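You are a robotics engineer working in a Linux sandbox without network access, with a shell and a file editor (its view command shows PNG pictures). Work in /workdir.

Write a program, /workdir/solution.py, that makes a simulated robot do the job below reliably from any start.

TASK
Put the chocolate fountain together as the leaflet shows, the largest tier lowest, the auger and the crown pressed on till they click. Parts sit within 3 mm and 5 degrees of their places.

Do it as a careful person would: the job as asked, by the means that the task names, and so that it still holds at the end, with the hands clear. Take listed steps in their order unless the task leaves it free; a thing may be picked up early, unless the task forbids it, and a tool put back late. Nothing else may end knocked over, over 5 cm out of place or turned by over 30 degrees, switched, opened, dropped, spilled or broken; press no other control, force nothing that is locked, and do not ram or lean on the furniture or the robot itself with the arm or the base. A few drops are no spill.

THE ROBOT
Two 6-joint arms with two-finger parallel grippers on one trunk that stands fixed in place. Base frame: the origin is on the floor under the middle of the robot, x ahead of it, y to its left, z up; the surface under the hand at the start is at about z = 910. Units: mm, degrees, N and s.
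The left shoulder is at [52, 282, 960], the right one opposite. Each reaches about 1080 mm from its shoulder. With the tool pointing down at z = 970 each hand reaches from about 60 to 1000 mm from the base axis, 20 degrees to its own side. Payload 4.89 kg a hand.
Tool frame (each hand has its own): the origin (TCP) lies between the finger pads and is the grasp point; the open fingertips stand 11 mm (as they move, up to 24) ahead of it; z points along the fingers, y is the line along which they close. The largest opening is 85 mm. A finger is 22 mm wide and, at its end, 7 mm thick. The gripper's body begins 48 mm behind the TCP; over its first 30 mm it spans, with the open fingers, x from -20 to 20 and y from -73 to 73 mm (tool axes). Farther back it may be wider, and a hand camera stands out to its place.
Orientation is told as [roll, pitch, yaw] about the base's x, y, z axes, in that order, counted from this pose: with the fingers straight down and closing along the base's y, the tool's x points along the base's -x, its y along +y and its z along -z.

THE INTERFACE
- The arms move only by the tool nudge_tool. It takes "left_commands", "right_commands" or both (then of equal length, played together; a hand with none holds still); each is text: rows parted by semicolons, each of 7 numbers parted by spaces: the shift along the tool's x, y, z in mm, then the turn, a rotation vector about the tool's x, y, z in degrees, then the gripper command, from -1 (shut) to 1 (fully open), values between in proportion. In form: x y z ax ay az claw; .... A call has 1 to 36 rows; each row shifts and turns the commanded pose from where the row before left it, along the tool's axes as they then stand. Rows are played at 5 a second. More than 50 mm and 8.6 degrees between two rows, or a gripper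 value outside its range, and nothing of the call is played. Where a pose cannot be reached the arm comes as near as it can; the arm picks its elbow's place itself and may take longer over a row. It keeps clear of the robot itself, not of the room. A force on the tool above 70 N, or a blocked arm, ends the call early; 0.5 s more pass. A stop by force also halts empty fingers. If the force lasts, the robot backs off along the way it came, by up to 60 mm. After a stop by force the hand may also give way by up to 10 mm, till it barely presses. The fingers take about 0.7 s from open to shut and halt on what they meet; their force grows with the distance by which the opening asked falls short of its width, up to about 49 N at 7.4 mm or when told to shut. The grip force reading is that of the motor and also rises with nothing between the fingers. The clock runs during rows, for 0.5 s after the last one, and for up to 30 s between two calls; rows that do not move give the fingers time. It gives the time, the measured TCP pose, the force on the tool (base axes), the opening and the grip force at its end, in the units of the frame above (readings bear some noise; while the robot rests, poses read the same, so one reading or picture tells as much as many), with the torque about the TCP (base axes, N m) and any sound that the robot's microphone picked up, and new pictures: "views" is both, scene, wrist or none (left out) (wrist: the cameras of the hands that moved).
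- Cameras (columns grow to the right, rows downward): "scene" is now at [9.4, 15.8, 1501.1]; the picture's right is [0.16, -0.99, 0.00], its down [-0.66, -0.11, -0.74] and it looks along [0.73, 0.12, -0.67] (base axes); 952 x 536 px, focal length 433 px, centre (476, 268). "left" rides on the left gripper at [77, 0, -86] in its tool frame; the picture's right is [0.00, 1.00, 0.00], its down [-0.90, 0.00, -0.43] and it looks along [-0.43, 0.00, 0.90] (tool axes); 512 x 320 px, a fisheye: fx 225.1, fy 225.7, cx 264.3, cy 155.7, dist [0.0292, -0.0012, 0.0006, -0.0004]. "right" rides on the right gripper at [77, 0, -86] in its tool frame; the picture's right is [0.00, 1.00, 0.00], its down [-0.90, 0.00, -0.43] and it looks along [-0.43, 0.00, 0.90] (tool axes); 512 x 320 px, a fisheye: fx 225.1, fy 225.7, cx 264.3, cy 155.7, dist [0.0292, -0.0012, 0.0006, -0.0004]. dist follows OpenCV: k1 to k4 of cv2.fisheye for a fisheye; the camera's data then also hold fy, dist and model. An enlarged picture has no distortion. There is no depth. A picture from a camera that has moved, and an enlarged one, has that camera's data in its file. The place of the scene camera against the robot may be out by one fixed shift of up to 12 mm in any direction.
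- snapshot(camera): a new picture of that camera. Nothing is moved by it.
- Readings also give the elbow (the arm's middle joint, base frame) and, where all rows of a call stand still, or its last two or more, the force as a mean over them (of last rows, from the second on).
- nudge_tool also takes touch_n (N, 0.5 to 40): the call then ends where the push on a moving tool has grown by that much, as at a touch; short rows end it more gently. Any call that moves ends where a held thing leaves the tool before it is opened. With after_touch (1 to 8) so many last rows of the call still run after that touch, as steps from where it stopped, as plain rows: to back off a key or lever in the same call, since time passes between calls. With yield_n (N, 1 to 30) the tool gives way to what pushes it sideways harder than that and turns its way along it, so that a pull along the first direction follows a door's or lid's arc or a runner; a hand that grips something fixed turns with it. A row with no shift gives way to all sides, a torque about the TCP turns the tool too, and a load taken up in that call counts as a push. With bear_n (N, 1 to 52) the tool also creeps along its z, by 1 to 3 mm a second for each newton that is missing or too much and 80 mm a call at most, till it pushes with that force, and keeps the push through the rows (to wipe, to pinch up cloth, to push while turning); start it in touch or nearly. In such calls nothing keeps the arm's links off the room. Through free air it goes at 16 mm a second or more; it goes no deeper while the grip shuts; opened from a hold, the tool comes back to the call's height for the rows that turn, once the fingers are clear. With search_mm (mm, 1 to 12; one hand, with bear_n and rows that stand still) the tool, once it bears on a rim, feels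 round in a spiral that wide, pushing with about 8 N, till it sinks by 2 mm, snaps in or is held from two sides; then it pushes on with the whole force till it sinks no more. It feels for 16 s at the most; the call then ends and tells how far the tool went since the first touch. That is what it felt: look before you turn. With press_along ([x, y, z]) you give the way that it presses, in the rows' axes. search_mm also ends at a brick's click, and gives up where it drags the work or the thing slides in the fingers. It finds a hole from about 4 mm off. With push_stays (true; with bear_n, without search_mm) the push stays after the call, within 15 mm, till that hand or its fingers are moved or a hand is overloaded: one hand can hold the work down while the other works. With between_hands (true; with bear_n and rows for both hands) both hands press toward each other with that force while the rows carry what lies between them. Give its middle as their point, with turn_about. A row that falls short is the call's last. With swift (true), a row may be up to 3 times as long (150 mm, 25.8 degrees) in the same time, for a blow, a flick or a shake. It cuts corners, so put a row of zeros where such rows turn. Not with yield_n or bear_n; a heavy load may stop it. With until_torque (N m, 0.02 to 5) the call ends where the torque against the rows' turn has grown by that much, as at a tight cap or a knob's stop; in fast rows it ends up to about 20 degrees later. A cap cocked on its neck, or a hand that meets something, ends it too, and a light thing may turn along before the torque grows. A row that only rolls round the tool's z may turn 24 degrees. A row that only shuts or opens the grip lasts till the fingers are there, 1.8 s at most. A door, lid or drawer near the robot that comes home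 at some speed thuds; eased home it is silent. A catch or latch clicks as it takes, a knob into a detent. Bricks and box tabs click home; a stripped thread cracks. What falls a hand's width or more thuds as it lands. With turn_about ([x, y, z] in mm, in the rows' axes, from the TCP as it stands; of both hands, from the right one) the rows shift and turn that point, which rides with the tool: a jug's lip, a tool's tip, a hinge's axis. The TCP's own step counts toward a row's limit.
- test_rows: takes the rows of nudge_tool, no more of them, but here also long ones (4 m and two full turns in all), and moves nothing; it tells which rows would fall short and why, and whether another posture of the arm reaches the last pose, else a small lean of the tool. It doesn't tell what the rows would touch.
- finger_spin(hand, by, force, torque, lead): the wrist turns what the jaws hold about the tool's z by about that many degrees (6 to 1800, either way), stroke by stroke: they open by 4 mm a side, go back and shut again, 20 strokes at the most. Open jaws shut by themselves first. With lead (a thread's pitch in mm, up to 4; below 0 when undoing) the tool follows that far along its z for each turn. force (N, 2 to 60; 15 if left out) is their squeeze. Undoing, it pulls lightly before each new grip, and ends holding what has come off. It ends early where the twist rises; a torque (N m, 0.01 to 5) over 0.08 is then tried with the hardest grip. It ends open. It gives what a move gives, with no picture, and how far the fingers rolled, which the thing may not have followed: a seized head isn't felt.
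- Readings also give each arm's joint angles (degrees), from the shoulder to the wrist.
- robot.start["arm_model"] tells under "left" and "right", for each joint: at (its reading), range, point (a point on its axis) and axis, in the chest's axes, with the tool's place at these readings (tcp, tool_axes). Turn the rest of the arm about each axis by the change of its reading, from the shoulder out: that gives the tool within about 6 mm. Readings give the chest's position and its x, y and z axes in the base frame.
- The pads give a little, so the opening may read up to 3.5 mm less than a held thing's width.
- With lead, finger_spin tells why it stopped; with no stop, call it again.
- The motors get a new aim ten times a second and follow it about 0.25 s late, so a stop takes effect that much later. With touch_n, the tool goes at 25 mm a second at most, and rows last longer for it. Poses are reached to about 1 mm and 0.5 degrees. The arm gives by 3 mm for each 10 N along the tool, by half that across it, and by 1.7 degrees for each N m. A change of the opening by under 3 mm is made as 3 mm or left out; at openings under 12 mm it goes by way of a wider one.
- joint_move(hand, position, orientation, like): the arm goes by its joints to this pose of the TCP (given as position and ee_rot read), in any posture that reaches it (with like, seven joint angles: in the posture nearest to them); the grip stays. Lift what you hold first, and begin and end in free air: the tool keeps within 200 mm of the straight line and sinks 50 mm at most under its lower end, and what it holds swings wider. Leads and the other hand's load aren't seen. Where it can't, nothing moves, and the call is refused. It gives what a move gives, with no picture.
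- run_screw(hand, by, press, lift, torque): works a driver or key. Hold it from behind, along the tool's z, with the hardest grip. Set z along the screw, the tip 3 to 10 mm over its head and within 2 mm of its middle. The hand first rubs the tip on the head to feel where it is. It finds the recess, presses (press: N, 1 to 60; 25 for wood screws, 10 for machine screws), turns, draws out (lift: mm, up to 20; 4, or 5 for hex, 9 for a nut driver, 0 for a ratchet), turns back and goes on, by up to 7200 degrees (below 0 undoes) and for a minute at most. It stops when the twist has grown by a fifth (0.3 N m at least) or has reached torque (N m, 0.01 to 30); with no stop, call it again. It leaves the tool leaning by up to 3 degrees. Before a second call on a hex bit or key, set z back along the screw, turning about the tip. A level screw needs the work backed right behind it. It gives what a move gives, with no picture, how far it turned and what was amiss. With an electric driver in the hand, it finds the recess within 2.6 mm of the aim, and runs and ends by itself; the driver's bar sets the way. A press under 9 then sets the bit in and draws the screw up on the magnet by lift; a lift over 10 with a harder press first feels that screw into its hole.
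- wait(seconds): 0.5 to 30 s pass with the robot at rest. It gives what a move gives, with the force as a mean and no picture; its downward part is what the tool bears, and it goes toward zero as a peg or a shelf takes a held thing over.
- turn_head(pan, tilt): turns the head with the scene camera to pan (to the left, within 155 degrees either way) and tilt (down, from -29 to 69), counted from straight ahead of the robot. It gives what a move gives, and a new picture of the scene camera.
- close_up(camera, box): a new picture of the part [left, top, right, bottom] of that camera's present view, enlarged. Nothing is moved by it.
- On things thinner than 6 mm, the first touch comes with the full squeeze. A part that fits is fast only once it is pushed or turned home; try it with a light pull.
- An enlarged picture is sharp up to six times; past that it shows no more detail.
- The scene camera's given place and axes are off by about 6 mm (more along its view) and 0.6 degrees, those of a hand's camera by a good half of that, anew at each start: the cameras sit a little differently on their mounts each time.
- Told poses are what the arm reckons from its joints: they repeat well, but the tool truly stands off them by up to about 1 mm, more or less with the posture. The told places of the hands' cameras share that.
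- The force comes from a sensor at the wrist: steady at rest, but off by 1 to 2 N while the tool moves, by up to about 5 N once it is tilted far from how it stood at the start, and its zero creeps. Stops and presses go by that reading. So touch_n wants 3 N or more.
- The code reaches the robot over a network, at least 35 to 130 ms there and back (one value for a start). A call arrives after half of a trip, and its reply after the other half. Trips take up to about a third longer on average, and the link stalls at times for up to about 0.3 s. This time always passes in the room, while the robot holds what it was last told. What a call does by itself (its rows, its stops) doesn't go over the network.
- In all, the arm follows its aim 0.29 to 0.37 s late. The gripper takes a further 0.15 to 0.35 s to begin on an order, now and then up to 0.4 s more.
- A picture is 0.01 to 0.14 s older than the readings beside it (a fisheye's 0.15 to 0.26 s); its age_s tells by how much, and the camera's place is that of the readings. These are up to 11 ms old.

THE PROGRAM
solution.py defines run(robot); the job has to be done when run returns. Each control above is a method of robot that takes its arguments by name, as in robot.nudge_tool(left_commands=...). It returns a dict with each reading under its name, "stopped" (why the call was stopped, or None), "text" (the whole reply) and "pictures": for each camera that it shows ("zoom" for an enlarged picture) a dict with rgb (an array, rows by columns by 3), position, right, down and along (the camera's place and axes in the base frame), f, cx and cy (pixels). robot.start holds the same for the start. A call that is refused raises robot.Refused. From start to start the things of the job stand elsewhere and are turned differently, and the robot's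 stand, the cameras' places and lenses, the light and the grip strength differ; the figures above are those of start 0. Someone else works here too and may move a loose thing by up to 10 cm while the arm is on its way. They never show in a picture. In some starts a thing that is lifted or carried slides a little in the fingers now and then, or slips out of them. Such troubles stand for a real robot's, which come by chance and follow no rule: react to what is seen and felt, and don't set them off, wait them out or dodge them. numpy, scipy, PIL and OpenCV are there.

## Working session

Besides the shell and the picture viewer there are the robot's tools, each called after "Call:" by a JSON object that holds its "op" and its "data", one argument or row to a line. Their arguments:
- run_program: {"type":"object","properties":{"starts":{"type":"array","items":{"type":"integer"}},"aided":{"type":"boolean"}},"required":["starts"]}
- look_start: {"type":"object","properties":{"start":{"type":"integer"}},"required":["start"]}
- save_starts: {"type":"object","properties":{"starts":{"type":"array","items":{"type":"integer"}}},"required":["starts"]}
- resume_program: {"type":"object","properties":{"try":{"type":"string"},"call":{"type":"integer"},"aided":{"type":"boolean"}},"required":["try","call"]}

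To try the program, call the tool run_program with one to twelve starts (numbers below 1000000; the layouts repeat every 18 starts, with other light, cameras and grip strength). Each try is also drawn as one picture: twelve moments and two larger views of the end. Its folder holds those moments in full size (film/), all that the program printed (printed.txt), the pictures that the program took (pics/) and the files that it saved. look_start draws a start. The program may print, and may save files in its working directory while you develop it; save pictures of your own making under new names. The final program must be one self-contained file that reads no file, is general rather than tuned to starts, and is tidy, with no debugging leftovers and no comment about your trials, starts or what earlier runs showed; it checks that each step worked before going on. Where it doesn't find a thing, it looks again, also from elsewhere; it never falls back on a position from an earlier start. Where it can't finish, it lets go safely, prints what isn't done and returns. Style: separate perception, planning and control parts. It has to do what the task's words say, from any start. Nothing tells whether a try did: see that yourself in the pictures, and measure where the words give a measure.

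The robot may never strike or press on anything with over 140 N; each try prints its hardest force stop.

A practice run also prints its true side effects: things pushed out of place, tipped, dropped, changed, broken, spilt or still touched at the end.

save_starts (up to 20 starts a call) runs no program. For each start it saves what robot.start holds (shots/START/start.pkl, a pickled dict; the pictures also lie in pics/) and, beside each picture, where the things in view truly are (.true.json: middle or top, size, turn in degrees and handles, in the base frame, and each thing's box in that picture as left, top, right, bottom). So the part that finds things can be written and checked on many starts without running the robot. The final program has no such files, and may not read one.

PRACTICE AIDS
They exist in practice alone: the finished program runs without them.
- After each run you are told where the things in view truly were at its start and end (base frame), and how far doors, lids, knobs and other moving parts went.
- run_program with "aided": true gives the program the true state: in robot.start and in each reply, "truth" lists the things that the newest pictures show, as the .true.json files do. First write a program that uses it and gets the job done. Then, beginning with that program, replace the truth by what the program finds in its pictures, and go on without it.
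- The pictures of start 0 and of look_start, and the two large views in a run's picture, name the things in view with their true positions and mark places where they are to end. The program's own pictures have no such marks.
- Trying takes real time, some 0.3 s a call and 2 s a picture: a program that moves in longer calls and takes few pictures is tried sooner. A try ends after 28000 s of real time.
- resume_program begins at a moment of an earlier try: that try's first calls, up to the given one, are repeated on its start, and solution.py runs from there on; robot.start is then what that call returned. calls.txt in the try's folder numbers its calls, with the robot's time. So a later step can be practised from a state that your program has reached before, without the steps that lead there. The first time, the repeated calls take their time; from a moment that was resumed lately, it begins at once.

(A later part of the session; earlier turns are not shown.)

```bash
cd /workdir && cat src/10_shapes.py
```

```text
# =============================================================================
# The parts, as solids turned about their axes
# =============================================================================

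class Shape:
    """A closed profile of (radius, height, shows as an edge), run anticlockwise.

    `rests` are the tilts other than upright at which the part can lie.
    """

    spins = False

    def __init__(self, name, profile, white=False, rests=()):
        self.name, self.white, self.rests = name, white, rests
        profile = np.array(profile, float)
        self.corners, self.crisp = profile[:, :2], profile[:, 2] > 0
        self.sides = np.roll(self.corners, -1, 0) - self.corners
        self.normals = unit(self.sides[:, ::-1] * [1, -1])
        self.radius, self.height = self.corners.max(0)
        self.lying_tilt = next((tilt for tilt in rests if tilt > 70), None)
        self.tumbles = 180 in rests

    @property
    def bulk_radius(self):
        return np.hypot(self.radius, self.height / 2)

    def skin(self):
        """Points spread over the part's surface, in its own frame."""
        spacing = max(5.0, self.radius / 8)
        rings = [corner + side * share for corner, side in zip(self.corners, self.sides)
                 for share in np.arange(0, 1, spacing / np.linalg.norm(side))]
        return np.vstack([r * circle(np.arange(0, 2 * np.pi, spacing / max(r, 1)))[0] + h * UP for r, h in rings])

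    def middle(self, pose):
        return pose.at(self.height / 2)

    def slid(self, pose, distance):
        """The pose moved along its axis in the way that changes the part's look least."""
        return pose.moved(distance * pose.axis)

    def attitudes(self, tilts):
        """Rotations that tip the part by these tilts toward all sides, closely enough for a search."""
        result = []
        for tilt in tilts:
            count = int(np.ceil(2 * np.pi * np.sin(np.radians(tilt)) * self.bulk_radius / 7.0 + 1e-6))
            spins = range(0, 360, 90) if self.spins else [0]
            result += [turn([0, 0, 360 * k / count]) @ turn([0, tilt, 0]) @ turn([0, 0, spin])
                       for k in range(count) for spin in spins]
        return result

    def flipped(self, pose):
        """The pose turned end for end, with the part's widest stretch where it was."""
        waist = self.corners[self.corners[:, 0] > 0.98 * self.radius, 1].mean()
        return pose.turned(turn(180 * pose.R[:, 0]), pose.at(waist))

    def lookalikes(self, pose):
        """The pose, and others that a distant picture may have been taken for."""
        poses = [pose, self.flipped(pose)] if pose.tilt > 15 or self.tumbles else [pose]
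        rotations = self.attitudes((0, *self.rests)) if self.tumbles else []
        return poses + [pose.turned(rotation @ pose.R.T, self.middle(pose)) for rotation in rotations]

    def bottom(self, pose):
        """The height of the part's lowest point."""
        return self.middle(pose)[2] - self.depth_below_middle(pose.axis)

    def hull(self, pose):
        """Points round the part's foot and top."""
        angles = np.radians(np.arange(0, 360, 30))
        return pose([[self.radius * np.cos(a), self.radius * np.sin(a), h] for a in angles for h in (0, self.height)])

    def depth_below_middle(self, axis):
        """How far the part reaches down from its middle with its axis so."""
        across = np.hypot(axis[0], axis[1])
        return float(np.max(self.corners[:, 0] * across - (self.corners[:, 1] - self.height / 2) * axis[2]))

    def distance(self, points):
        """Distance of points in the part's frame from its surface, below zero inside."""
        flat = np.column_stack([np.hypot(points[:, 0], points[:, 1]), points[:, 2]])[:, None] - self.corners
        share = np.clip((flat * self.sides).sum(-1) / (self.sides ** 2).sum(-1), 0, 1)
        nearest = np.linalg.norm(flat - share[..., None] * self.sides, axis=-1).min(1)
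        rise = np.where(self.sides[:, 1] == 0, 1e-9, self.sides[:, 1])
        level = flat[..., 1] / rise
        crossings = ((level >= 0) & (level < 1) & (level * self.sides[:, 0] > flat[..., 0])).sum(1)
        return np.where(crossings % 2, -nearest, nearest)

    def may_hide(self, pose, point, radius, eye):
        """Whether the part at a pose comes near the line of sight to a ball."""
        sight, offset = point - eye, self.middle(pose) - eye
        miss = offset - np.clip(offset @ sight / (sight @ sight), 0, 1) * sight
        return np.linalg.norm(miss) < self.bulk_radius + radius

    def hides(self, points, eye):
        """Which points the part hides from the eye, all in the part's frame."""
        ray = unit(eye - points)[:, None]
        start = points[:, None]
        (r0, h0), (dr, dh) = self.corners.T, self.sides.T
        dh = np.where(dh == 0, 1e-3, dh)
        cone, slope = dr * (start[..., 2] - h0) + dh * r0, dr * ray[..., 2]
        a = dh ** 2 * (ray[..., :2] ** 2).sum(-1) - slope ** 2
        b = dh ** 2 * (ray[..., :2] * start[..., :2]).sum(-1) - cone * slope
        c = dh ** 2 * (start[..., :2] ** 2).sum(-1) - cone ** 2
        square = b ** 2 - a * c
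        hidden = np.zeros(square.shape, bool)
        for sign in (-1, 1):
            t = (-b + sign * np.sqrt(np.abs(square))) / np.where(a == 0, 1e-12, a)
            share = (start[..., 2] + t * ray[..., 2] - h0) / dh
            hidden |= (square > 0) & (t > 0.3) & (share >= 0) & (share <= 1)
        return hidden.any(1)

    def edges(self, eye, spacing):
        """Points on the creases and outlines that face the eye, their tangents and outward normals."""
        found = []
        for k, (r, h) in enumerate(self.corners):
            count = int(np.clip(2 * np.pi * r / spacing, 12, 160 / spacing))
            out, along = circle((np.arange(count) + 0.37 * k) * 2 * np.pi / count)
            points = r * out + h * UP
            normals = [n[0] * out + n[1] * UP for n in self.normals[[k - 1, k]]]
            before, after = (((eye - points) * n).sum(1) > 0 for n in normals)
            keep = (r > 0) & ((before | after) if self.crisp[k] else (before != after))
            found.append((points[keep], along[keep], unit(sum(normals))[keep]))
        for (r, h), (dr, dh), (nr, nh) in zip(self.corners, self.sides, self.normals):
            count = int(np.hypot(dr, dh) / spacing)
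            reach = nr * np.hypot(eye[0], eye[1])
            level = nr * r - nh * (eye[2] - h)
            if count and r + dr / 2 > 0 and abs(level) < abs(reach):
                for sign in (-1, 1):
                    out, _ = circle(np.full(count, np.arctan2(eye[1], eye[0]) + sign * np.arccos(level / reach)))
                    share = (np.arange(count)[:, None] + 0.5) / count
                    found.append(((r + share * dr) * out + (h + share * dh) * UP,
                                  unit(dr * out + dh * UP), nr * out + nh * UP))
        return [np.vstack(column) for column in zip(*found)]

    def outline(self, pose, eye, spacing=1.5):
        """The edge points that the eye sees of the part at a pose, and their tangents."""
        eye = pose.inverse()(eye)
        points, tangents, normals = self.edges(eye, spacing)
        seen = ~self.hides(points + 0.15 * normals, eye)
        return pose(points[seen]), tangents[seen] @ pose.R.T


class Auger(Shape):
    """A shaft with a screw flight, so that its turn about its own axis shows too."""

    spins = True
    flight_radius, pitch, flight_from, flight_to, flight_thickness = 11.2, 20.0, 16.0, 156.0, 1.3

    def __init__(self, name, profile):
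        super().__init__(name, profile, white=True, rests=(90,))
        self.radius = self.flight_radius
        bulk = rod(name, self.radius, self.height)
        self.skin, self.distance, self.depth_below_middle = bulk.skin, bulk.distance, bulk.depth_below_middle

    def slid(self, pose, distance):
        return pose @ Pose(turn([0, 0, 360 * distance / self.pitch]), distance * UP)

    def lookalikes(self, pose):
        flipped = pose.turned(turn(180 * pose.R[:, 0]), self.middle(pose))
        ends = [pose] + [self.slid(flipped, d).moved(-d * flipped.axis) for d in (0, 5, 10, 15) if pose.tilt > 15]
        return [self.slid(end, distance) for end in ends for distance in (0, -5, 5, -10, 10)]

    def edges(self, eye, spacing):
        heights = np.arange(self.flight_from, self.flight_to, spacing * 0.4)
        out, along = circle(2 * np.pi * (heights - self.flight_from) / self.pitch)
        tangents = unit(along * self.flight_radius + UP * self.pitch / (2 * np.pi))
        middle = self.flight_radius * out + heights[:, None] * UP
        sight = unit(eye - middle)
        outward = np.sign((sight * out).sum(1, keepdims=True))
        rise = -outward * np.sign((sight * np.cross(out, tangents)).sum(1, keepdims=True))
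        flight = middle + rise * UP * self.flight_thickness / 2, tangents, unit(out + rise * UP)
        return [np.vstack(pair) for pair in zip(super().edges(eye, spacing), flight)]

    def hides(self, points, eye):
        path = points[:, None] + np.linspace(1.5, 40, 28)[:, None] * unit(eye - points)[:, None]
        turns = (path[..., 2] - self.flight_from) / self.pitch
        inside = (np.hypot(path[..., 0], path[..., 1]) < self.flight_radius) & (turns > 0)
        inside &= path[..., 2] < self.flight_to
        layer = np.floor(turns - np.unwrap(np.arctan2(path[..., 1], path[..., 0]), axis=1) / (2 * np.pi))
        crosses = (np.diff(layer, axis=1) != 0) & inside[:, 1:] & inside[:, :-1]
        return crosses.any(1) | super().hides(points, eye)


class Handle(Shape):
    """The handle of a jug or a cup, toward x in its frame. The skin takes in the spout opposite."""

    spins = True
    thickness = 14.0

    def __init__(self, vessel, reach):
        super().__init__('handle', np.column_stack([vessel.corners, vessel.crisp]))
        rim, height = self.radius, self.height
        bends = np.array([[rim + 2, 0, 0.27], [reach - 4, 0, 0.3], [reach, 0, 0.4], [reach, 0, 0.72],
                          [reach - 8, 0, 0.83], [rim + 6, 0, 0.87]]) * [1, 1, height]
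        self.line = np.vstack([np.linspace(a, b, int(np.linalg.norm(b - a) / 2), False)
                               for a, b in zip(bends, bends[1:])])
        tube = self.line[::2, None] + self.thickness / 2 * np.vstack([np.eye(3), -np.eye(3)])
        self.skin = np.vstack([*tube, [[-rim - 7, y, height] for y in (-8, 0, 8)]])

    def edges(self, eye, spacing):
        tangents = unit(np.gradient(self.line, axis=0))
        aside = unit(np.cross(tangents, eye - self.line))
        normals = np.vstack([aside, -aside])
        return np.tile(self.line, (2, 1)) + self.thickness / 2 * normals, np.tile(tangents, (2, 1)), normals


def circle(angles):
    """Outward and along-the-circle directions at these angles."""
    cos, sin, zero = np.cos(angles), np.sin(angles), np.zeros(len(angles))
    return np.column_stack([cos, sin, zero]), np.column_stack([-sin, cos, zero])


def rod(name, radius, height):
    return Shape(name, [(0, 0, 0), (radius, 0, 1), (radius, height, 1), (0, height, 0)])


def vessel_shape(name, foot, rim, height):
    return Shape(name, [(0, 0, 0), (foot, 0, 1), (rim, height, 1), (rim - 2.5, height, 1),
                        (foot - 2.5, 5, 0), (0, 5, 0)])


def tier_shape(name, bore, radius):
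    collar = bore + 3.5
    return Shape(name, [(radius, 0, 1), (radius - 2.8, 7.8, 0), ((radius + collar) / 2, 13.7, 0), (collar, 18, 1),
                        (collar - 0.2, 29.3, 0), (collar - 0.5, 30, 1), (bore, 30, 1), (bore, 16.3, 1),
                        (bore + 2, 15, 0), ((radius + collar) / 2 - 1, 12, 0), (radius - 4, 6, 0), (radius - 2, 0, 1)],
                 rests=(10, 20))


BASE = Shape('base', [(0, 0, 0), (69.8, 0, 0), (71, 6, 0), (72, 9, 0), (64.3, 65.2, 0), (60, 70, 0), (56, 70, 1),
                      (54.3, 73.8, 0), (53, 77, 1), (48.8, 77, 1), (45.9, 74, 1), (45.9, 70, 1), (4, 70, 0),
                      (4, 98.6, 0), (2.6, 100, 1), (0, 100, 0)])
BOWL = Shape('bowl', [(4.6, 0, 1), (44, 0, 1), (45, 4, 0), (80.2, 32.2, 1), (80.2, 44, 1), (77.5, 44.2, 1),
                      (77.6, 33, 1), (40, 4, 1), (12.1, 4, 0), (12.1, 16.5, 1), (10.6, 18, 1), (4.6, 18, 1)],
             rests=(7, 15))
AUGER = Auger('auger', [(4.2, 0, 1), (8.1, 0, 1), (8.1, 13.6, 1), (4, 13.6, 0), (4, 172.6, 0), (2.6, 174, 1),
                        (0, 174, 0), (0, 12, 0), (4.2, 12, 0)])
TOWER = Shape('tower', [(12.5, 0, 1), (21.9, 0, 1), (21.9, 71.3, 1), (19.6, 72, 0), (19.6, 106.8, 1), (17.4, 107, 0),
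                        (17.4, 141.6, 1), (15.2, 142, 0), (15.2, 179.2, 0), (14.6, 180, 1), (12.4, 180, 1)],
              rests=(90,))
LARGE_TIER = tier_shape('large tier', 20.0, 60.0)
MEDIUM_TIER = tier_shape('medium tier', 17.8, 49.0)
SMALL_TIER = tier_shape('small tier', 15.6, 38.0)
GUIDE = Shape('guide', [(6.1, 0, 1), (10.8, 0, 1), (12.1, 1.3, 1), (12.1, 7, 0), (15, 7, 1), (15, 16.8, 1),
                        (14, 18, 0), (4.4, 18, 1), (4.4, 2.2, 1)], white=True, rests=(25, 58, 90, 160, 180))
CROWN = Shape('crown', [(15.7, 0, 1), (18.6, 0, 1), (18.6, 26.2, 1), (27, 37, 1), (24.6, 38, 1), (15.6, 26.3, 1),
                        (10.4, 26.3, 1), (10.5, 23, 0), (15.7, 23, 0)], rests=(17, 62, 77, 90, 180))
JUG = vessel_shape('jug', 38.5, 45.0, 100.0)
CUP = vessel_shape('cup', 31.0, 36.0, 75.0)
HANDLES = {JUG: Handle(JUG, 84.0), CUP: Handle(CUP, 74.0)}


# =============================================================================
# The robot's own shape
# =============================================================================

FINGERS_DOWN = np.diag([-1.0, 1.0, -1.0])
MAX_OPENING = 85.0
PAD_HALF_WIDTH = 11.0
ARM_THICKNESS = 124.0
CAMERA_ON_TOOL = np.array([77.0, 0.0, -86.0])
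SIDE_SIGN = {'left': 1.0, 'right': -1.0}


def other(side):
    return 'left' if side == 'right' else 'right'


def fingertip_reach(opening):
    """How far the fingertips stand ahead of the TCP."""
    return np.sqrt(57.15 ** 2 - (opening / 2 - 4.9) ** 2) - 33.0


class Hand:
    """The gripper at one opening, as boxes in the tool's frame."""

    def __init__(self, opening):
        tip, gap = fingertip_reach(opening), opening / 2
        finger = [(-11, gap, tip - 22, 11, gap + 8, tip), (-11, gap, tip - 38, 11, gap + 14, tip - 22),
                  (-16, gap, tip - 54, 16, gap + 33, tip - 36), (-18, gap / 2, -85, 18, gap / 2 + 55, tip - 54)]
        mirrored = [(x0, -y1, z0, x1, -y0, z1) for x0, y0, z0, x1, y1, z1 in finger]
        body = [(-20, -40, -85, 20, 40, -44), (-38, -38, -242, 38, 38, -85),
                (-52, -16, -113, -20, 16, -75), (20, -14, -112, 97, 14, -76)]
        self.low, self.high = np.split(np.array(finger + mirrored + body, float), 2, axis=1)
        self.corners = np.vstack([np.where(pick, self.high, self.low) for pick in itertools.product((0, 1), repeat=3)])

    def distance(self, points):
        outside = np.maximum(np.maximum(self.low - points[:, None], points[:, None] - self.high), 0)
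        return np.sqrt((outside ** 2).sum(-1).min(1))

    def may_hide(self, *_):
        return True

    def hides(self, points, eye):
        others = ~np.all((self.low < eye) & (eye < self.high), axis=1)
        ray = (eye - points)[:, None] + 1e-9
        cuts = (self.low[others] - points[:, None]) / ray, (self.high[others] - points[:, None]) / ray
        enter, leave = np.minimum(*cuts).max(-1), np.maximum(*cuts).min(-1)
        return ((enter < leave) & (leave > 0) & (enter < 1)).any(1)


class Posture:
    """How an arm stands, elbow up, with its tool at a pose. The left arm mirrors the right."""

    shoulder = np.array([60.0, -420.0, 960.0])
    upper_arm, forearm, wrist_offset, wrist_link, tool_length = 425.0, 392.0, 134.0, 100.0, 242.0

    def __init__(self, side, pose):
        mirror = np.array([1.0, -SIDE_SIGN[side], 1.0])
        across, along = pose.R[:, 0] * mirror, pose.axis * mirror
        centre = pose.p * mirror - self.tool_length * along - self.shoulder
        heading = np.arctan2(centre[1], centre[0]) - np.arcsin(self.wrist_offset / max(np.hypot(*centre[:2]), 135))
        outward = np.array([np.cos(heading), np.sin(heading), 0.0])
        aside = np.array([-outward[1], outward[0], 0.0])
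        link = np.cross(along, aside)
        self.wrist_bend = float(np.degrees(np.arcsin(min(np.linalg.norm(link), 1.0))))
        link = unit(link)
        self.roll = float(np.degrees(np.arctan2(np.cross(across, link) @ along, -link @ across))) * mirror[1]
        wrist = centre - self.wrist_offset * aside - self.wrist_link * link
        self.stretch = float(np.linalg.norm(wrist))
        spread = (self.upper_arm ** 2 + self.stretch ** 2 - self.forearm ** 2) / (2 * self.upper_arm * self.stretch)
        rise = np.arctan2(wrist[2], wrist @ outward) + np.arccos(np.clip(spread, -1, 1))
        elbow = self.upper_arm * (np.cos(rise) * outward + np.sin(rise) * UP)
        offset = self.wrist_offset * aside
        joints = [offset, elbow + offset, elbow, wrist, wrist + offset, centre]
        self.joints = (np.array(joints) + self.shoulder) * mirror

    @property
    def possible(self):
        return 260 < self.stretch < 806 and abs(self.roll) < 168 and self.wrist_bend > 25

    def distance(self, points):
        """How far each point lies from the arm's links."""
        start, span = self.joints[:-1], np.diff(self.joints, axis=0)
        offset = points[:, None] - start
        share = np.clip((offset * span).sum(-1) / (span ** 2).sum(-1), 0, 1)
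        return np.sqrt(((offset - share[..., None] * span) ** 2).sum(-1).min(1)) - ARM_THICKNESS / 2

    def may_hide(self, _, point, radius, eye):
        return self.distance(np.linspace(point, eye, 20)[:-2]).min() < radius

    def hides(self, points, eye):
        return (self.distance(np.linspace(points, eye, 20)[:-2].reshape(-1, 3)).reshape(-1, len(points)) < -10).any(0)
```

```bash
cd /workdir && cat src/40_plan.py
```

```text
# =============================================================================
# Planning: the leaflet's steps and the ways to hold each part
# =============================================================================

@dataclass(frozen=True)
class Band:
    """A round stretch of a part for the pads: its width, the lowest height that they may reach,
    the angles between the fingers and the part's axis that suit it, and how far short of that
    axis the pads' middle may stay while the part is put on, each best first."""
    width: float
    low: float
    leans: tuple
    asides: tuple = (0,)


@dataclass(frozen=True)
class Press:
    """How a tight part is pressed home: first in the grip, with a force that the grip can bear,
    then with the shut fingertips on the face that lies at a height over the part's foot."""
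    in_grip: float
    face: float
    clicks: bool


@dataclass(frozen=True)
class Step:
    """One step of the leaflet. Heights are those of the part's foot over the counter:
    `entry` where it first meets the fountain, `seat` where it is home. `band` is the grip for
    putting it on, `turning_bands` are further grips for turning it upright first."""
    part: Shape
    mate: Shape
    entry: float
    seat: float
    band: Band
    press: Press = None
    turning_bands: tuple = ()

    @property
    def stop(self):
        """The greatest height at which the part may come to rest when it is lowered gently."""
        return self.seat + (7.5 if self.press else 5.0)


STEPS = (
    Step(BOWL, BASE, 100, 70, Band(24.2, 5.2, (0, 10))),
    Step(AUGER, BOWL, 100, 88, Band(22.4, 116, (0, 20, 35, 45), (0, 7, 9)), Press(48, 174, True),
         turning_bands=(Band(22.4, 70, (90, 110, 70)), Band(22.4, 100, (90, 70)), Band(22.4, 130, (90, 70, 50)),
                        Band(22.4, 40, (90, 110)), Band(22.4, 16, (90, 110, 130)))),
    Step(TOWER, AUGER, 262, 74, Band(30.4, 145, (0, 20, 35, 45)),
         turning_bands=(Band(43.8, 25, (90, 110)), Band(43.8, 2, (90, 110, 125)), Band(30.4, 145, (90,)))),
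    Step(LARGE_TIER, TOWER, 262, 130.3, Band(46.8, 19, (48,))),
    Step(MEDIUM_TIER, TOWER, 262, 165.7, Band(42.4, 19, (48,))),
    Step(SMALL_TIER, TOWER, 262, 200.4, Band(38.0, 19, (0, 25, 45))),
    Step(GUIDE, TOWER, 262, 247, Band(30.0, 4, (0, 20, 45)), Press(0, 18, False),
         turning_bands=(Band(30.0, 1, (0, 25, 45, 55, 90)), Band(30.0, -16, (135,)), Band(30.0, -7, (180,)))),
    Step(CROWN, SMALL_TIER, 265, 242, Band(54.0, 16, (0, 20, 35)), Press(20, 26.3, True),
         turning_bands=(Band(54.0, 22, (45, 55, 80)), Band(37.2, 0, (80, 100)), Band(37.2, -8, (135, 180)))),
)
HOVER_GAP = 10.0
FINGER_PLAY = 16.0
PLAIN_GRIP = [(0, 0, FINGER_PLAY)]
SHALLOW_GRIPS = [(aside, 0, FINGER_PLAY) for aside in (0, 4, 7)]
ALL_GRIPS = list(itertools.product((0, 4, 7), (0, -12, 12, -19, 19, -26, 26), (FINGER_PLAY, 9)))
MAX_LEAN = 62.0
STAND_OFF = 70.0
LIFT = 35.0


def hand_axes(yaw=0.0, lean=0.0):
    """Tool axes with the fingers leaning from straight down toward the heading `yaw`."""
    return turn([0, 0, yaw]) @ turn([0, -lean, 0]) @ FINGERS_DOWN


def grip_on(band, yaw, lean, aside=0.0):
    """The tool's pose in a part's frame, with the part's axis across the ends of the pads."""
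    axes, angle = hand_axes(yaw, lean), np.radians(lean)
    height = band.low + PAD_HALF_WIDTH * (abs(np.cos(angle)) + abs(np.sin(angle)))
    pads = turn([0, 0, yaw]) @ [-aside * np.sign(lean), 0.0, height]
    return Pose(axes, pads - (fingertip_reach(band.width) - PAD_HALF_WIDTH) * axes[:, 2])


def backed(pose, distance):
    return pose.moved(-distance * pose.axis)


def viewing_pose(target, distance, yaw=0.0, slant=15.0):
    """Tool pose whose camera sees the target, clear of the fingers, `slant` off the vertical."""
    axes = hand_axes(yaw, slant - 15.0)
    sight = hand_axes(yaw, slant)[:, 2]
    return Pose(axes, np.asarray(target, float) - distance * sight - axes @ CAMERA_ON_TOOL)


def parked_pose(side):
    return Pose(hand_axes(), np.array([430.0, 470.0 * SIDE_SIGN[side], 1290.0]))


def calibration_poses(side):
    target = np.array([660.0, 230.0 * SIDE_SIGN[side], COUNTER_Z])
    looks = (0, 40), (-65, 12), (0, 5), (65, 12), (-25 * SIDE_SIGN[side], 35)
    return target, [viewing_pose(target, 420.0, yaw, slant) for yaw, slant in looks]


def way_between(side, start, end):
    """The straight way as a function of its share, turning the wrist the way round that it can.

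    Also returns the way's length and its turn.
    """
    tip = rotvec_of(swing(start.axis, end.axis))
    roll = rotvec_of((turn(tip) @ start.R).T @ end.R)[2]
    roll += 360 * round((Posture(side, end).roll - Posture(side, start).roll - roll) / 360)

    def pose_at(share):
        return Pose(turn(tip * share) @ start.R @ turn([0, 0, roll * share]), start.p + (end.p - start.p) * share)

    return pose_at, np.linalg.norm(end.p - start.p), np.hypot(np.linalg.norm(tip), roll)


def between(side, start, end, step):
    """Poses along the straight way, at most `step` mm apart, easing in and out if it is long."""
    pose_at, length, angle = way_between(side, start, end)
    rows = max(length / step, angle / min(8.0, step / 4 + 1))
    speeds = np.ones(max(int(np.ceil(rows)), 1))
    if step > 8 and rows > 1:
        speeds = np.concatenate([[0.35, 0.7], speeds[2:], [0.7, 0.35]])
    return [pose_at(share) for share in np.cumsum(speeds) / speeds.sum()]


# =============================================================================
# Planning: room to move
# =============================================================================

@dataclass(frozen=True)
class Load:
    """A part in a hand, with its pose in the tool's frame and its width between the pads."""
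    part: Shape
    in_hand: Pose
    width: float


@dataclass(frozen=True, eq=False)
class Pick:
    """A planned grip, the opening with which the hand comes, and where the tool is to put the
    part down (None: on the fountain)."""
    side: str
    band: Band
    tool: Pose
    opening: float
    put_down: Pose = None


class World:
    """What is known of the counter: the poses of the board, the scale, the vessels behind the board
    and each part, which parts are in place, and at which tool poses a grip has failed."""

    studs = (rod('peg', 12, 20), [70.0, -30.0, 0.0]), (rod('socket', 14, 14), [70.0, 60.0, 0.0])
    clutter_top = COUNTER_Z + 125.0

    def __init__(self, board, scale, vessels, parts):
        self.board, self.scale, self.vessels, self.parts, self.seated = board, scale, vessels, parts, [BASE]
        self.failed_grips = []
        base = parts[BASE].p
        leaflet = itertools.product(np.arange(-110, 110, 12), (-105, -140, -200), np.arange(0, 275, 12))
        self.fixtures = [stud.skin + board(place) for stud, place in self.studs] + [base + list(leaflet)]
        self.fixtures += [pose(shape.skin) for shape, pose in vessels.items()]

    def on_axis(self, height):
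        """The upright pose on the fountain's axis at a height over the counter."""
        return Pose.along([*self.parts[BASE].p[:2], COUNTER_Z + height])

    def off_axis(self, point):
        return float(np.linalg.norm((point - self.parts[BASE].p)[:2]))

    def is_on_fountain(self, step, pose, highest):
        """Whether a pose is upright on the fountain's axis, between the step's seat and a height."""
        return self.off_axis(pose.p) < 4 and pose.tilt < 5 and step.seat - 4 < pose.p[2] - COUNTER_Z < highest

    def move_fountain(self, shift):
        for part in self.seated:
            self.parts[part] = self.parts[part].moved(shift * [1, 1, 0])

    def seat(self, step):
        pose = self.parts[step.part]
        self.parts[step.part] = correction(pose, self.on_axis(step.seat)) @ pose
        self.seated.append(step.part)

    def stands_on_board(self, pose):
        return pose.tilt < 1.5 and self.floor(pose.p, -3.0) == BOARD_Z and abs(pose.p[2] - BOARD_Z) < 13

    def floor(self, points, margin=0.0):
        over = [np.all(np.abs(slab.inverse()(points)[..., :2]) < half + margin, axis=-1)
                for slab, half in ((self.board, BOARD_HALF), (self.scale, SCALE_HALF + 2))]
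        return np.select(over, [BOARD_Z, SCALE_Z], COUNTER_Z)

    def intrusion(self, points):
        """How deep points lie in the space behind the board, where other things stand."""
        behind = self.board.inverse()(points)[:, 0] - BOARD_HALF[0] - 25
        return np.maximum(np.minimum(behind, self.clutter_top - points[:, 2]), 0)

    def harm_of_fall(self, points):
        """How bad it would be to lose a part at these points: high up, over the fountain or off the board."""
        local = self.board.inverse()(points)
        over_fountain = np.linalg.norm((points - self.parts[BASE].p)[..., :2], axis=-1) < 150
        height, off_board = np.clip(local[..., 2] - 50, 0, 150), np.clip(np.abs(local[..., 0]) - 55, 0, 60)
        return height / 25 + 6 * over_fountain + off_board / 8

    def cloud(self, without=()):
        skins = [pose(part.skin) for part, pose in self.parts.items() if part not in without]
        return np.vstack(skins + self.fixtures)


def clearance(side, tool, hand, cloud, load=None):
    """How near the arm, its hand and its load come to a cloud of points, up to 40 mm."""
    local = tool.inverse()(cloud)
    near = local[np.all((local > [-95, -120, -285]) & (local < [140, 120, 65]), axis=1)]
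    gaps = [40.0, Posture(side, tool).distance(cloud[::7]).min(), hand.distance(near).min(initial=40.0)]
    if load:
        local = load.in_hand.inverse()(local)
        near = local[np.linalg.norm(local - load.part.height / 2 * UP, axis=1) < load.part.bulk_radius + 40]
        gaps.append(load.part.distance(near).min(initial=40.0))
    return min(gaps)


def spine(side, tool):
    """Points along the middle of an arm and its hand."""
    joints = Posture(side, tool).joints
    hand = tool([[0, 0, z] for z in range(-200, 0, 40)] + [CAMERA_ON_TOOL * [0.65, 0, 1.1]])
    return np.vstack([np.linspace(a, b, 8) for a, b in zip(joints[1:], joints[2:])] + [hand])


def arm_clearance(side, tool, other_tools):
    """How near an arm comes to the other one with its tool at any of some poses."""
    gaps = [cdist(spine(side, tool), spine(other(side), pose)).min() for pose in other_tools]
    return min(gaps) - ARM_THICKNESS


def strain(side, tool):
    """A cost for how awkwardly the arm stands; infinite if it cannot stand so."""
    posture = Posture(side, tool)
    lean = angle_between(tool.axis, -UP)
    if not posture.possible or lean > MAX_LEAN or posture.joints[3:, 2].min() < COUNTER_Z + 100:
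        return np.inf
    return max(posture.stretch - 750, 350 - posture.stretch, 0) / 25 + (posture.roll / 110) ** 2 + (lean / 60) ** 2


def crowding(gap):
    return np.inf if gap < 4 else (max(22 - gap, 0) / 8) ** 2


def cheapest(options, further_cost):
    """Of (cost, option) pairs, the one that costs least with its further cost added; (inf, None) if none will do."""
    best, least = None, np.inf
    for cost, option in sorted(options, key=lambda pair: pair[0]):
        if cost >= least:
            break
        cost += further_cost(option)
        if cost < least:
            best, least = option, cost
    return least, best


def waypoints(side, start, goal):
    """Poses beside and above the straight way, of which a route can be made."""
    straight = way_between(side, start, goal)[0]
    low, high = sorted((start.p[2], goal.p[2]))
    heights = np.concatenate([np.linspace(low, high, int((high - low) / 60) + 2), high + np.array([30, 70, 120, 180])])
    stations = [(share, share) for share in (0, 0.25, 0.5, 0.65, 0.8, 1)] + [(0, 0.5), (0, 1), (1, 0)]
    asides = (0, 0), (-55, 0), (-115, 0), (55, 0), (-25, 55), (-25, -55)
    return [Pose(straight(turned).R, np.array([*(straight(share).p[:2] + aside), height]))
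            for share, turned in stations for aside in asides for height in heights]


def leg_costs(world, poses, load):
    """What it costs to go from each pose to each other: length and turn, and for a load the harm of a fall."""
    places = np.array([load.part.middle(pose @ load.in_hand) if load else pose.p for pose in poses])
    axes = np.array([pose.R.ravel() for pose in poses])
    costs = cdist(places, places) + 50 * cdist(axes, axes)
    if load:
        lowest = np.array([load.part.depth_below_middle((pose @ load.in_hand).axis) for pose in poses])
        places = places - lowest[:, None] * UP
        shares = np.linspace(0.1, 0.9, 5)[:, None, None, None]
        costs *= 1 + world.harm_of_fall(places * shares + places[:, None] * (1 - shares)).mean(0)
    return costs + 40


def plan_route(world, side, start, goal, opening, load=None):
    """The corners of the cheapest way found that keeps clear of everything, or None."""
    hand, cloud = Hand(opening), world.cloud(without=[load and load.part])
    poses = [start, goal] + waypoints(side, start, goal)

    def gaps(tool):
        """The room to all that is known, to the counter, and to the space where other things may stand."""
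        if not Posture(side, tool).possible:
            return np.full(3, -np.inf)
        points = tool(hand.corners)
        if load:
            points = np.vstack([points, (tool @ load.in_hand)(load.part.skin[::9])])
        headroom, intrusion = (points[:, 2] - world.floor(points, 10.0)).min(), world.intrusion(points).max()
        return np.array([clearance(side, tool, hand, cloud, load), headroom, -0.3 * intrusion if intrusion else 40.0])

    @functools.cache
    def gaps_at(index):
        return gaps(poses[index])

    @functools.cache
    def free(first, second, margin):
        pose_at, length, angle = way_between(side, poses[first], poses[second])
        shares = np.linspace(0, 1, int(length / 20 + angle / 8) + 3)[1:-1]
        gains = 0.15 * length * shares[:, None] - 2
        needs = np.minimum(margin, np.minimum(gaps_at(first) + gains, gaps_at(second) + gains[::-1]))
        scattered = np.argsort((np.arange(len(shares)) * 0.618 + 0.3) % 1)
        return all((gaps(pose_at(shares[k])) >= needs[k]).all() for k in scattered)

    for margin in (22.0, 8.0):
        costs = leg_costs(world, poses, load)
        for _ in range(700):
            before = dijkstra(costs, indices=0, return_predecessors=True)[1]
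            if before[1] < 0:
                break
            route = [1]
            while route[0] != 0:
                route.insert(0, before[route[0]])
            tight = [index for index in route[1:-1] if gaps_at(index).min() < margin + 2]
            costs[tight] = 0
            blocked = None if tight else next((leg for leg in zip(route, route[1:]) if not free(*leg, margin)), None)
            if blocked:
                costs[blocked] = 0
            elif not tight:
                return [poses[index] for index in route[1:]]
    return None


# =============================================================================
# Planning: grips
# =============================================================================

def grips_at(world, part, pose, side, bands, variants):
    """The grips on a part that an arm can reach above the part's support, as (cost, Pick).

    Each variant says how far the pads stay short of the part's axis, how far the hand is rolled
    about that axis, and how much wider than the part it opens.
    """
    frame = Pose.along(pose.p, pose.axis)
    heading = np.degrees(np.arctan2(pose.axis[1], pose.axis[0])) if pose.tilt > 3 else 0.0
    yaws = heading + np.arange(0, 360, 180 if 40 < pose.tilt < 140 else 15)
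    lowest, options = part.bottom(pose), []
    for (order, band), (aside, roll, play) in itertools.product(enumerate(bands), variants):
        corners = np.vstack([Hand(band.width).corners, Hand(band.width + play).corners])
        for (rank, size), yaw in itertools.product(enumerate(band.leans), yaws):
            for lean in {size, -size}:
                tool = frame @ grip_on(band, yaw + roll, lean, aside)
                points = tool(corners)
                headroom = points[:, 2] - np.maximum(world.floor(points, 2.0), lowest)
                if headroom.min() < 2.0:
                    continue
                cost = strain(side, tool) + 0.5 * strain(side, backed(tool, STAND_OFF)) + 0.8 * rank + 0.3 * order
                cost += crowding(headroom[corners[:, 2] < -60].min()) / 3 + world.intrusion(points).mean() / 6
                cost += aside / 6 + 3 * abs(tool.R[2, 1]) + abs(roll) / 20 + (FINGER_PLAY - play) / 4
                cost += 3 * sum(same_pose(tool, failed, 6, 5) for failed in world.failed_grips)
                options.append((cost, Pick(side, band, tool, band.width + play)))
    return options


def grip_crowding(cloud, pick):
    hand = Hand(pick.opening)
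    stations = (0, hand), (STAND_OFF / 2, hand), (STAND_OFF, hand), (STAND_OFF, Hand(MAX_OPENING))
    return crowding(min(clearance(pick.side, backed(pick.tool, back), hand, cloud) for back, hand in stations))


def poses_over(target, in_hand):
    """Tool poses that bring a part held so to the target, turned every way about the target's axis."""
    return [target @ Pose(turn([0, 0, yaw]), np.zeros(3)) @ in_hand.inverse() for yaw in range(0, 360, 15)]


def plan_insertion(world, step, in_hand):
    """(cost, pose) of the right tool holding the part just over its entry into the fountain."""
    drop = (step.entry + HOVER_GAP - step.seat) * UP
    cloud, hand = world.cloud(without=[BASE] + [s.part for s in STEPS[:STEPS.index(step) + 1]]), Hand(step.band.width)
    options = [(strain('right', tool) + strain('right', tool.moved(-drop)) + 3 * abs(tool.R[1, 0]), tool)
               for tool in poses_over(world.on_axis(step.entry + HOVER_GAP), in_hand)]
    return cheapest(options, lambda tool: crowding(clearance('right', tool.moved(-drop), hand, cloud)))


def plan_direct_pick(world, step, pose):
    """(cost, Pick) of the grip with which the right hand takes the part from a pose straight to the fountain."""
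    cloud = world.cloud(without=[step.part])

    def further_cost(pick):
        cost = grip_crowding(cloud, pick)
        return cost + plan_insertion(world, step, pick.tool.inverse() @ pose)[0] / 4 if cost < np.inf else cost

    variants = [(aside, 0, FINGER_PLAY) for aside in step.band.asides]
    return cheapest(grips_at(world, step.part, pose, 'right', [step.band], variants), further_cost)


def free_places(world, part, tilt):
    """(cost, pose) for the places on the board where the part could be put down at a tilt."""
    cloud, places = world.cloud(without=[part]), []
    for x, y, heading in itertools.product((-40, 0, 40), range(-215, 41, 50), range(0, 360, 30) if tilt else [0]):
        rotation = turn([0, 0, heading]) @ turn([0, tilt, 0])
        pose = resting(part, rotation, world.board([x, y, 0]), BOARD_Z)
        to_edge = (BOARD_HALF - np.abs(world.board.inverse()([pose.p, part.middle(pose)])[:, :2])).min()
        near = cloud[np.linalg.norm(cloud - part.middle(pose), axis=1) < part.bulk_radius + 35]
        places.append((crowding(min(part.distance(pose.inverse()(near)).min(initial=35), to_edge - 8) - 10), pose))
    return [(cost, pose) for cost, pose in places if cost < np.inf]


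def plan_put_down(world, side, load, places, drop=3.0):
    """(cost, pose) of the tool that lays the load on one of the places, given as (cost, pose).

    Where the hand would meet the board first, it may let go from up to `drop` higher.
    """
    cloud, hand = world.cloud(without=[load.part]), Hand(min(load.width + FINGER_PLAY, MAX_OPENING))
    options = []
    for cost, place in places:
        for tool in poses_over(place, load.in_hand):
            rise = max(BOARD_Z + 1 - tool(hand.corners)[:, 2].min(), 0)
            if abs(tool.R[2, 1]) < 0.14 and rise <= drop:
                tool = tool.moved(rise * UP)
                options.append((cost + rise + strain(side, tool) + 0.5 * strain(side, backed(tool, STAND_OFF)), tool))
    return cheapest(options, lambda tool: crowding(clearance(side, tool, hand, cloud)))


def plan_set_aside(world, side, load, tilt):
    """The tool's pose for getting rid of a load that is now held at a tilt, or None."""
    part = load.part
    for drop, rest in itertools.product((3.0, 25.0), (0, part.lying_tilt or 0, tilt)):
        tool = plan_put_down(world, side, load, free_places(world, part, rest), drop)[1]
        if tool:
            return tool
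    return None


def onward_cost(world, step, pose):
    """What it costs to go on with the part from a pose: to the fountain, or to standing it upright."""
    cost = plan_direct_pick(world, step, pose)[0]
    if cost < np.inf or pose.tilt < 1:
        return cost
    cloud = world.cloud(without=[step.part])
    picks = [(cost, pick) for side in SIDE_SIGN
             for cost, pick in grips_at(world, step.part, pose, side, (step.band, *step.turning_bands), SHALLOW_GRIPS)
             if angle_between(pick.tool.axis, -pose.axis) < MAX_LEAN]
    return 10 + cheapest(picks, lambda pick: grip_crowding(cloud, pick))[0]


def plan_pick(world, step):
    """The grip that brings the part on best: straight to the fountain if that can be done, else to a place
    on the board from where it can go on, else to any free place there. None if there is no such grip."""
    part, pose = step.part, world.parts[step.part]
    direct = plan_direct_pick(world, step, pose)[1]
    if direct:
        return direct
    cloud, bands = world.cloud(without=[part]), (step.band, *step.turning_bands)
    variants = ALL_GRIPS if 40 < pose.tilt < 140 else PLAIN_GRIP
    picks = [(cost + grip_crowding(cloud, pick), pick) for side in SIDE_SIGN
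             for cost, pick in grips_at(world, part, pose, side, bands, variants) if cost < np.inf]
    present = round(pose.tilt / 90) * 90
    for tilt, onward in ((0, True), (part.lying_tilt, True), (part.lying_tilt, False), (present, False)):
        places = free_places(world, part, tilt) if tilt is not None else []
        if onward:
            places = [(cost + onward_cost(world, step, place), place) for cost, place in places]
        places = sorted((pair for pair in places if pair[0] < np.inf), key=lambda pair: pair[0])[:30]

        @functools.cache
        def put_down(pick):
            return plan_put_down(world, pick.side, Load(part, pick.tool.inverse() @ pose, pick.band.width), places)

        pick = cheapest(picks, lambda pick: put_down(pick)[0])[1]
        if pick:
            return replace(pick, put_down=put_down(pick)[1])
    return None


def plan_fingertip_press(world, height):
    """The right tool's pose with its shut fingertips on the fountain's axis at a height, or None."""
    cloud, hand, tips = world.cloud(without=[s.part for s in STEPS]), Hand(0), world.on_axis(height).p
    poses = [backed(Pose(hand_axes(yaw, lean), tips), fingertip_reach(0))
             for yaw in range(0, 360, 15) for lean in (0, 12)]
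    options = [(strain('right', pose) + angle_between(pose.axis, -UP), pose) for pose in poses]
    return cheapest(options, lambda pose: crowding(clearance('right', pose, hand, cloud)))[1]


def plan_view(world, side, target, looks, other_tools):
    """(cost, pose) of the tool for a look at the target, of looks (distance, yaw, slant) given best first.

    The arm leaves room for the other one to bring its tool to `other_tools`.
    """
    cloud, hand = world.cloud(), Hand(MAX_OPENING)
    poses = [viewing_pose(target, *look) for look in looks]
    options = [(strain(side, pose) / 4 + rank / 4, pose) for rank, pose in enumerate(poses)
               if not world.intrusion(pose(hand.corners)).any()]

    def further_cost(pose):
        return crowding(min(clearance(side, pose, hand, cloud), arm_clearance(side, pose, other_tools)) - 15)

    return cheapest(options, further_cost)
```

```bash
cd /workdir && cat dev/load.py dev/dbg.py dev/build.sh dev/brief.sh; ls runs/040_start3021 runs/040_start3021/film
```

```text
import glob,json,os,sys,time,pickle
import numpy as np
from PIL import Image
np.set_printoptions(precision=2,suppress=True,linewidth=200)
SRC=''.join(open(f).read() for f in sorted(glob.glob('/workdir/src/*.py')))
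open('/tmp/_lib.py','w').write(SRC)
say=lambda *a:None;note=say
exec(compile(SRC,'/tmp/_lib.py','exec'),globals())
def pic(fn):
    d=json.load(open(fn[:-4]+'.json')); d['rgb']=np.array(Image.open(fn).convert('RGB')); return d
def undump(d,mounts=None):
    v=View(d['camera'],dict(rgb=d['rgb'],right=d['R'][:,0],down=d['R'][:,1],along=d['R'][:,2],position=d['p'],f=d['f'][0],cx=d['c'][0]+.5,cy=d['c'][1]+.5))
    if mounts: v.pose=v.told@Pose(*mounts[d['camera']])
    return v
SHAPES={s.name:s for s in (BASE,BOWL,AUGER,TOWER,LARGE_TIER,MEDIUM_TIER,SMALL_TIER,GUIDE,CROWN)}
def overlay(v,items,S=1,crop=True,size=None):
    im=cv2.resize((255*(v.rgb/255.)**0.8).astype(np.uint8),None,fx=S,fy=S,interpolation=cv2.INTER_CUBIC);allp=[]
    for shape,pose in items:
        P,T=shape.outline(pose,v.pose.p,2.0);u=(v.project(P)+.5)*S-.5;allp.append(u)
        for x,y in u: cv2.circle(im,(int(x*16),int(y*16)),10,(255,0,0),-1,cv2.LINE_AA,4)
    if crop:
        u=np.vstack(allp);c=(u.min(0)+u.max(0))/2;h=(u.max(0)-u.min(0)).max()/2*1.15
        size=size or 400
        M=np.array([[size/2/h,0,size/2-c[0]*size/2/h],[0,size/2/h,size/2-c[1]*size/2/h]])
        im=cv2.warpAffine(im,M,(size,size),flags=cv2.INTER_AREA)
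    return im
def grid(ims,cols,out='/workdir/pics/a.png'):
    H=max(i.shape[0] for i in ims);W=max(i.shape[1] for i in ims);M=np.zeros((H*((len(ims)+cols-1)//cols),W*cols,3),np.uint8)
    for k,i in enumerate(ims): M[k//cols*H:k//cols*H+i.shape[0],k%cols*W:k%cols*W+i.shape[1]]=i
    Image.fromarray(M).save(out)
NAMES={'fountain motor base':'base','fountain bowl':'bowl','fountain tower':'tower','large tier':'large tier','medium tier':'medium tier','small tier':'small tier','auger guide':'guide','auger':'auger','fountain crown':'crown'}
def truth_of(i):
    f=glob.glob(f'/workdir/shots/{i%18}/**/*scene*.true.json',recursive=True)[0]
    T=json.load(open(f)); T=T if isinstance(T,list) else T['things']
    return {NAMES.get(t['name'],t['name']):t for t in T}
AXES={(1,'tower'):(90,-3),(3,'tower'):(90,0),(8,'tower'):(90,0),(13,'tower'):(90,0),(7,'tower'):(90,-22),(0,'guide'):(26,0),(11,'guide'):(58,-40),(15,'guide'):(90,2),(17,'crown'):(20,90)}
def true_world(i):
    T=truth_of(i);b=T['fountain parts board'];parts={}
    for n,s in SHAPES.items():
        t=T[n];tilt,h=AXES.get((i%18,n),(t['tilt'],90));ax=turn([0,0,h])@turn([0,tilt,0])@UP
        parts[s]=Pose.along(np.array(t['centre'])-ax*s.height/2,ax)
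    return World(Pose(turn([0,0,b['yaw']+90]),np.array([*b['centre'][:2],BOARD_Z])),Pose(np.eye(3),np.array([b['centre'][0]+280,b['centre'][1]-120,SCALE_Z])),{},parts)
def survey(s):
    D=pickle.load(open(f'/workdir/runs/010_start{s}/data.pkl','rb'))
    return D['truth'],[undump(v,D['mounts']) for v in D['cal']]
SURVEYS=(18,19,20,21,23,24,25,26,29,31,33,35)

import pickle,time
from PIL import Image
np.set_printoptions(precision=2,suppress=True,linewidth=200)
NAMES={'fountain motor base':'base','fountain bowl':'bowl','fountain tower':'tower','large tier':'large tier','medium tier':'medium tier','small tier':'small tier','auger guide':'guide','auger':'auger','fountain crown':'crown'}
SHAPES={s.name:s for s in (BASE,BOWL,AUGER,TOWER,LARGE_TIER,MEDIUM_TIER,SMALL_TIER,GUIDE,CROWN)}
_N=[0];_JOB=[None]
def say(*a):
    j=_JOB[0]
    with open('log.txt','a') as f: _print(f"[{j[0].count}]" if j else '',*[f'{x:.2f}' if isinstance(x,float) else x for x in a],file=f)
import builtins
_print=builtins.print
def print(*a):
    _print(*a);say(*a)
def _dump(v): return dict(camera=v.camera,rgb=v.rgb,R=v.pose.R,p=v.pose.p,f=v.f,c=v.centre)
def note(tag,part,guess,fit,views):
    _N[0]+=1
    say(f'#{_N[0]}',tag,part.name,fit.pose.p,'d',fit.pose.p-guess.p,'tilt',fit.pose.tilt,'m',fit.match,np.array(fit.by_view))
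    j=_JOB[0]
    pickle.dump(dict(tag=tag,part=part.name,guess=(guess.R,guess.p),fit=(fit.pose.R,fit.pose.p),views=[_dump(v) for v in views],
        hands=[(a.width,a.pose.R,a.pose.p) for a in j[1].values()],parts={s.name:(p.R,p.p) for s,p in j[2].parts.items()}),open(f'note{_N[0]:03d}.pkl','wb'))
_call=Link.call
def _counted(self,name,**k):
    self.count+=1
    r=_call(self,name,**k)
    if r.get('heard'): say('HEARD',r['heard'])
    if r.get('stopped') and 'changed by as much' not in r['stopped']: say('STOPPED',r['stopped'][:150])
    return r
Link.call=_counted;Link.count=0
def truth_of(reply): return {NAMES.get(t['name'],t['name']):t for t in reply['truth']}
def resumed(robot,run,k,seated):
    """state of an earlier run at its note k"""
    robot.start['pictures']={c:robot.snapshot(camera=c)['pictures'][c] for c in ('scene','left','right')}
    link=Link(robot);arms={s:Arm(link,s) for s in SIDE_SIGN};eyes=Eyes(link,arms)
    S=STATE
    eyes.mounts={c:Pose(np.array(R),np.array(p)) for c,(R,p) in S['mounts'].items()}
    world=World(Pose(*map(np.array,S['board'])),Pose(*map(np.array,S['scale'])),{},{SHAPES[n]:Pose(*map(np.array,p)) for n,p in S['parts'].items()})
    world.seated=[BASE]+[s.part for s in STEPS[:seated]]
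    for a in arms.values(): a.claw=2*min(a.width,85)/85-1
    _JOB[0]=(link,arms,world)
    return Job(link,arms,eyes,world)
#!/bin/bash
# usage: build.sh [dev tail files...]   (no files: the final program)
cd /workdir
if [ $# -eq 0 ]; then cat src/*.py | grep -v '#dev$' > solution.py; else cat src/*.py "$@" > solution.py; fi
python3 -m py_compile solution.py
#!/bin/bash
for d in "$@"; do echo "##### $d"; f=$d/log.txt; [ -f $f ] || f=$d/printed.txt; grep -E "${P:-attempt|STOPPED|lower.*False|Not done|together|pressed|put down|places|moved}" $f | grep -v "held thing left" | cut -c1-${W:-130}; done
runs/040_start3021:
calls.txt
film
film.png
log.txt
note001.pkl
note002.pkl
note003.pkl
note004.pkl
note005.pkl
note006.pkl
note007.pkl
note008.pkl
note009.pkl
note010.pkl
note011.pkl
note012.pkl
note013.pkl
note014.pkl
note015.pkl
note016.pkl
note017.pkl
note018.pkl
note019.pkl
note020.pkl
note021.pkl
note022.pkl
note023.pkl
note024.pkl
note025.pkl
note026.pkl
note027.pkl
note028.pkl
note029.pkl
note030.pkl
note031.pkl
note032.pkl
note033.pkl
note034.pkl
note035.pkl
note036.pkl
note037.pkl
note038.pkl
note039.pkl
note040.pkl
note041.pkl
note042.pkl
note043.pkl
note044.pkl
note045.pkl
note046.pkl
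note047.pkl
note048.pkl
note049.pkl
note050.pkl
note051.pkl
note052.pkl
note053.pkl
note054.pkl
note055.pkl
note056.pkl
note057.pkl
note058.pkl
note059.pkl
note060.pkl
note061.pkl
note062.pkl
note063.pkl
note064.pkl
note065.pkl
note066.pkl
note067.pkl
pics
printed.txt
solution.py

runs/040_start3021/film:
00_0s.png
01_21s.png
02_89s.png
03_121s.png
04_157s.png
05_199s.png
06_344s.png
07_452s.png
08_625s.png
09_877s.png
10_1252s.png
11_1453s.png
```

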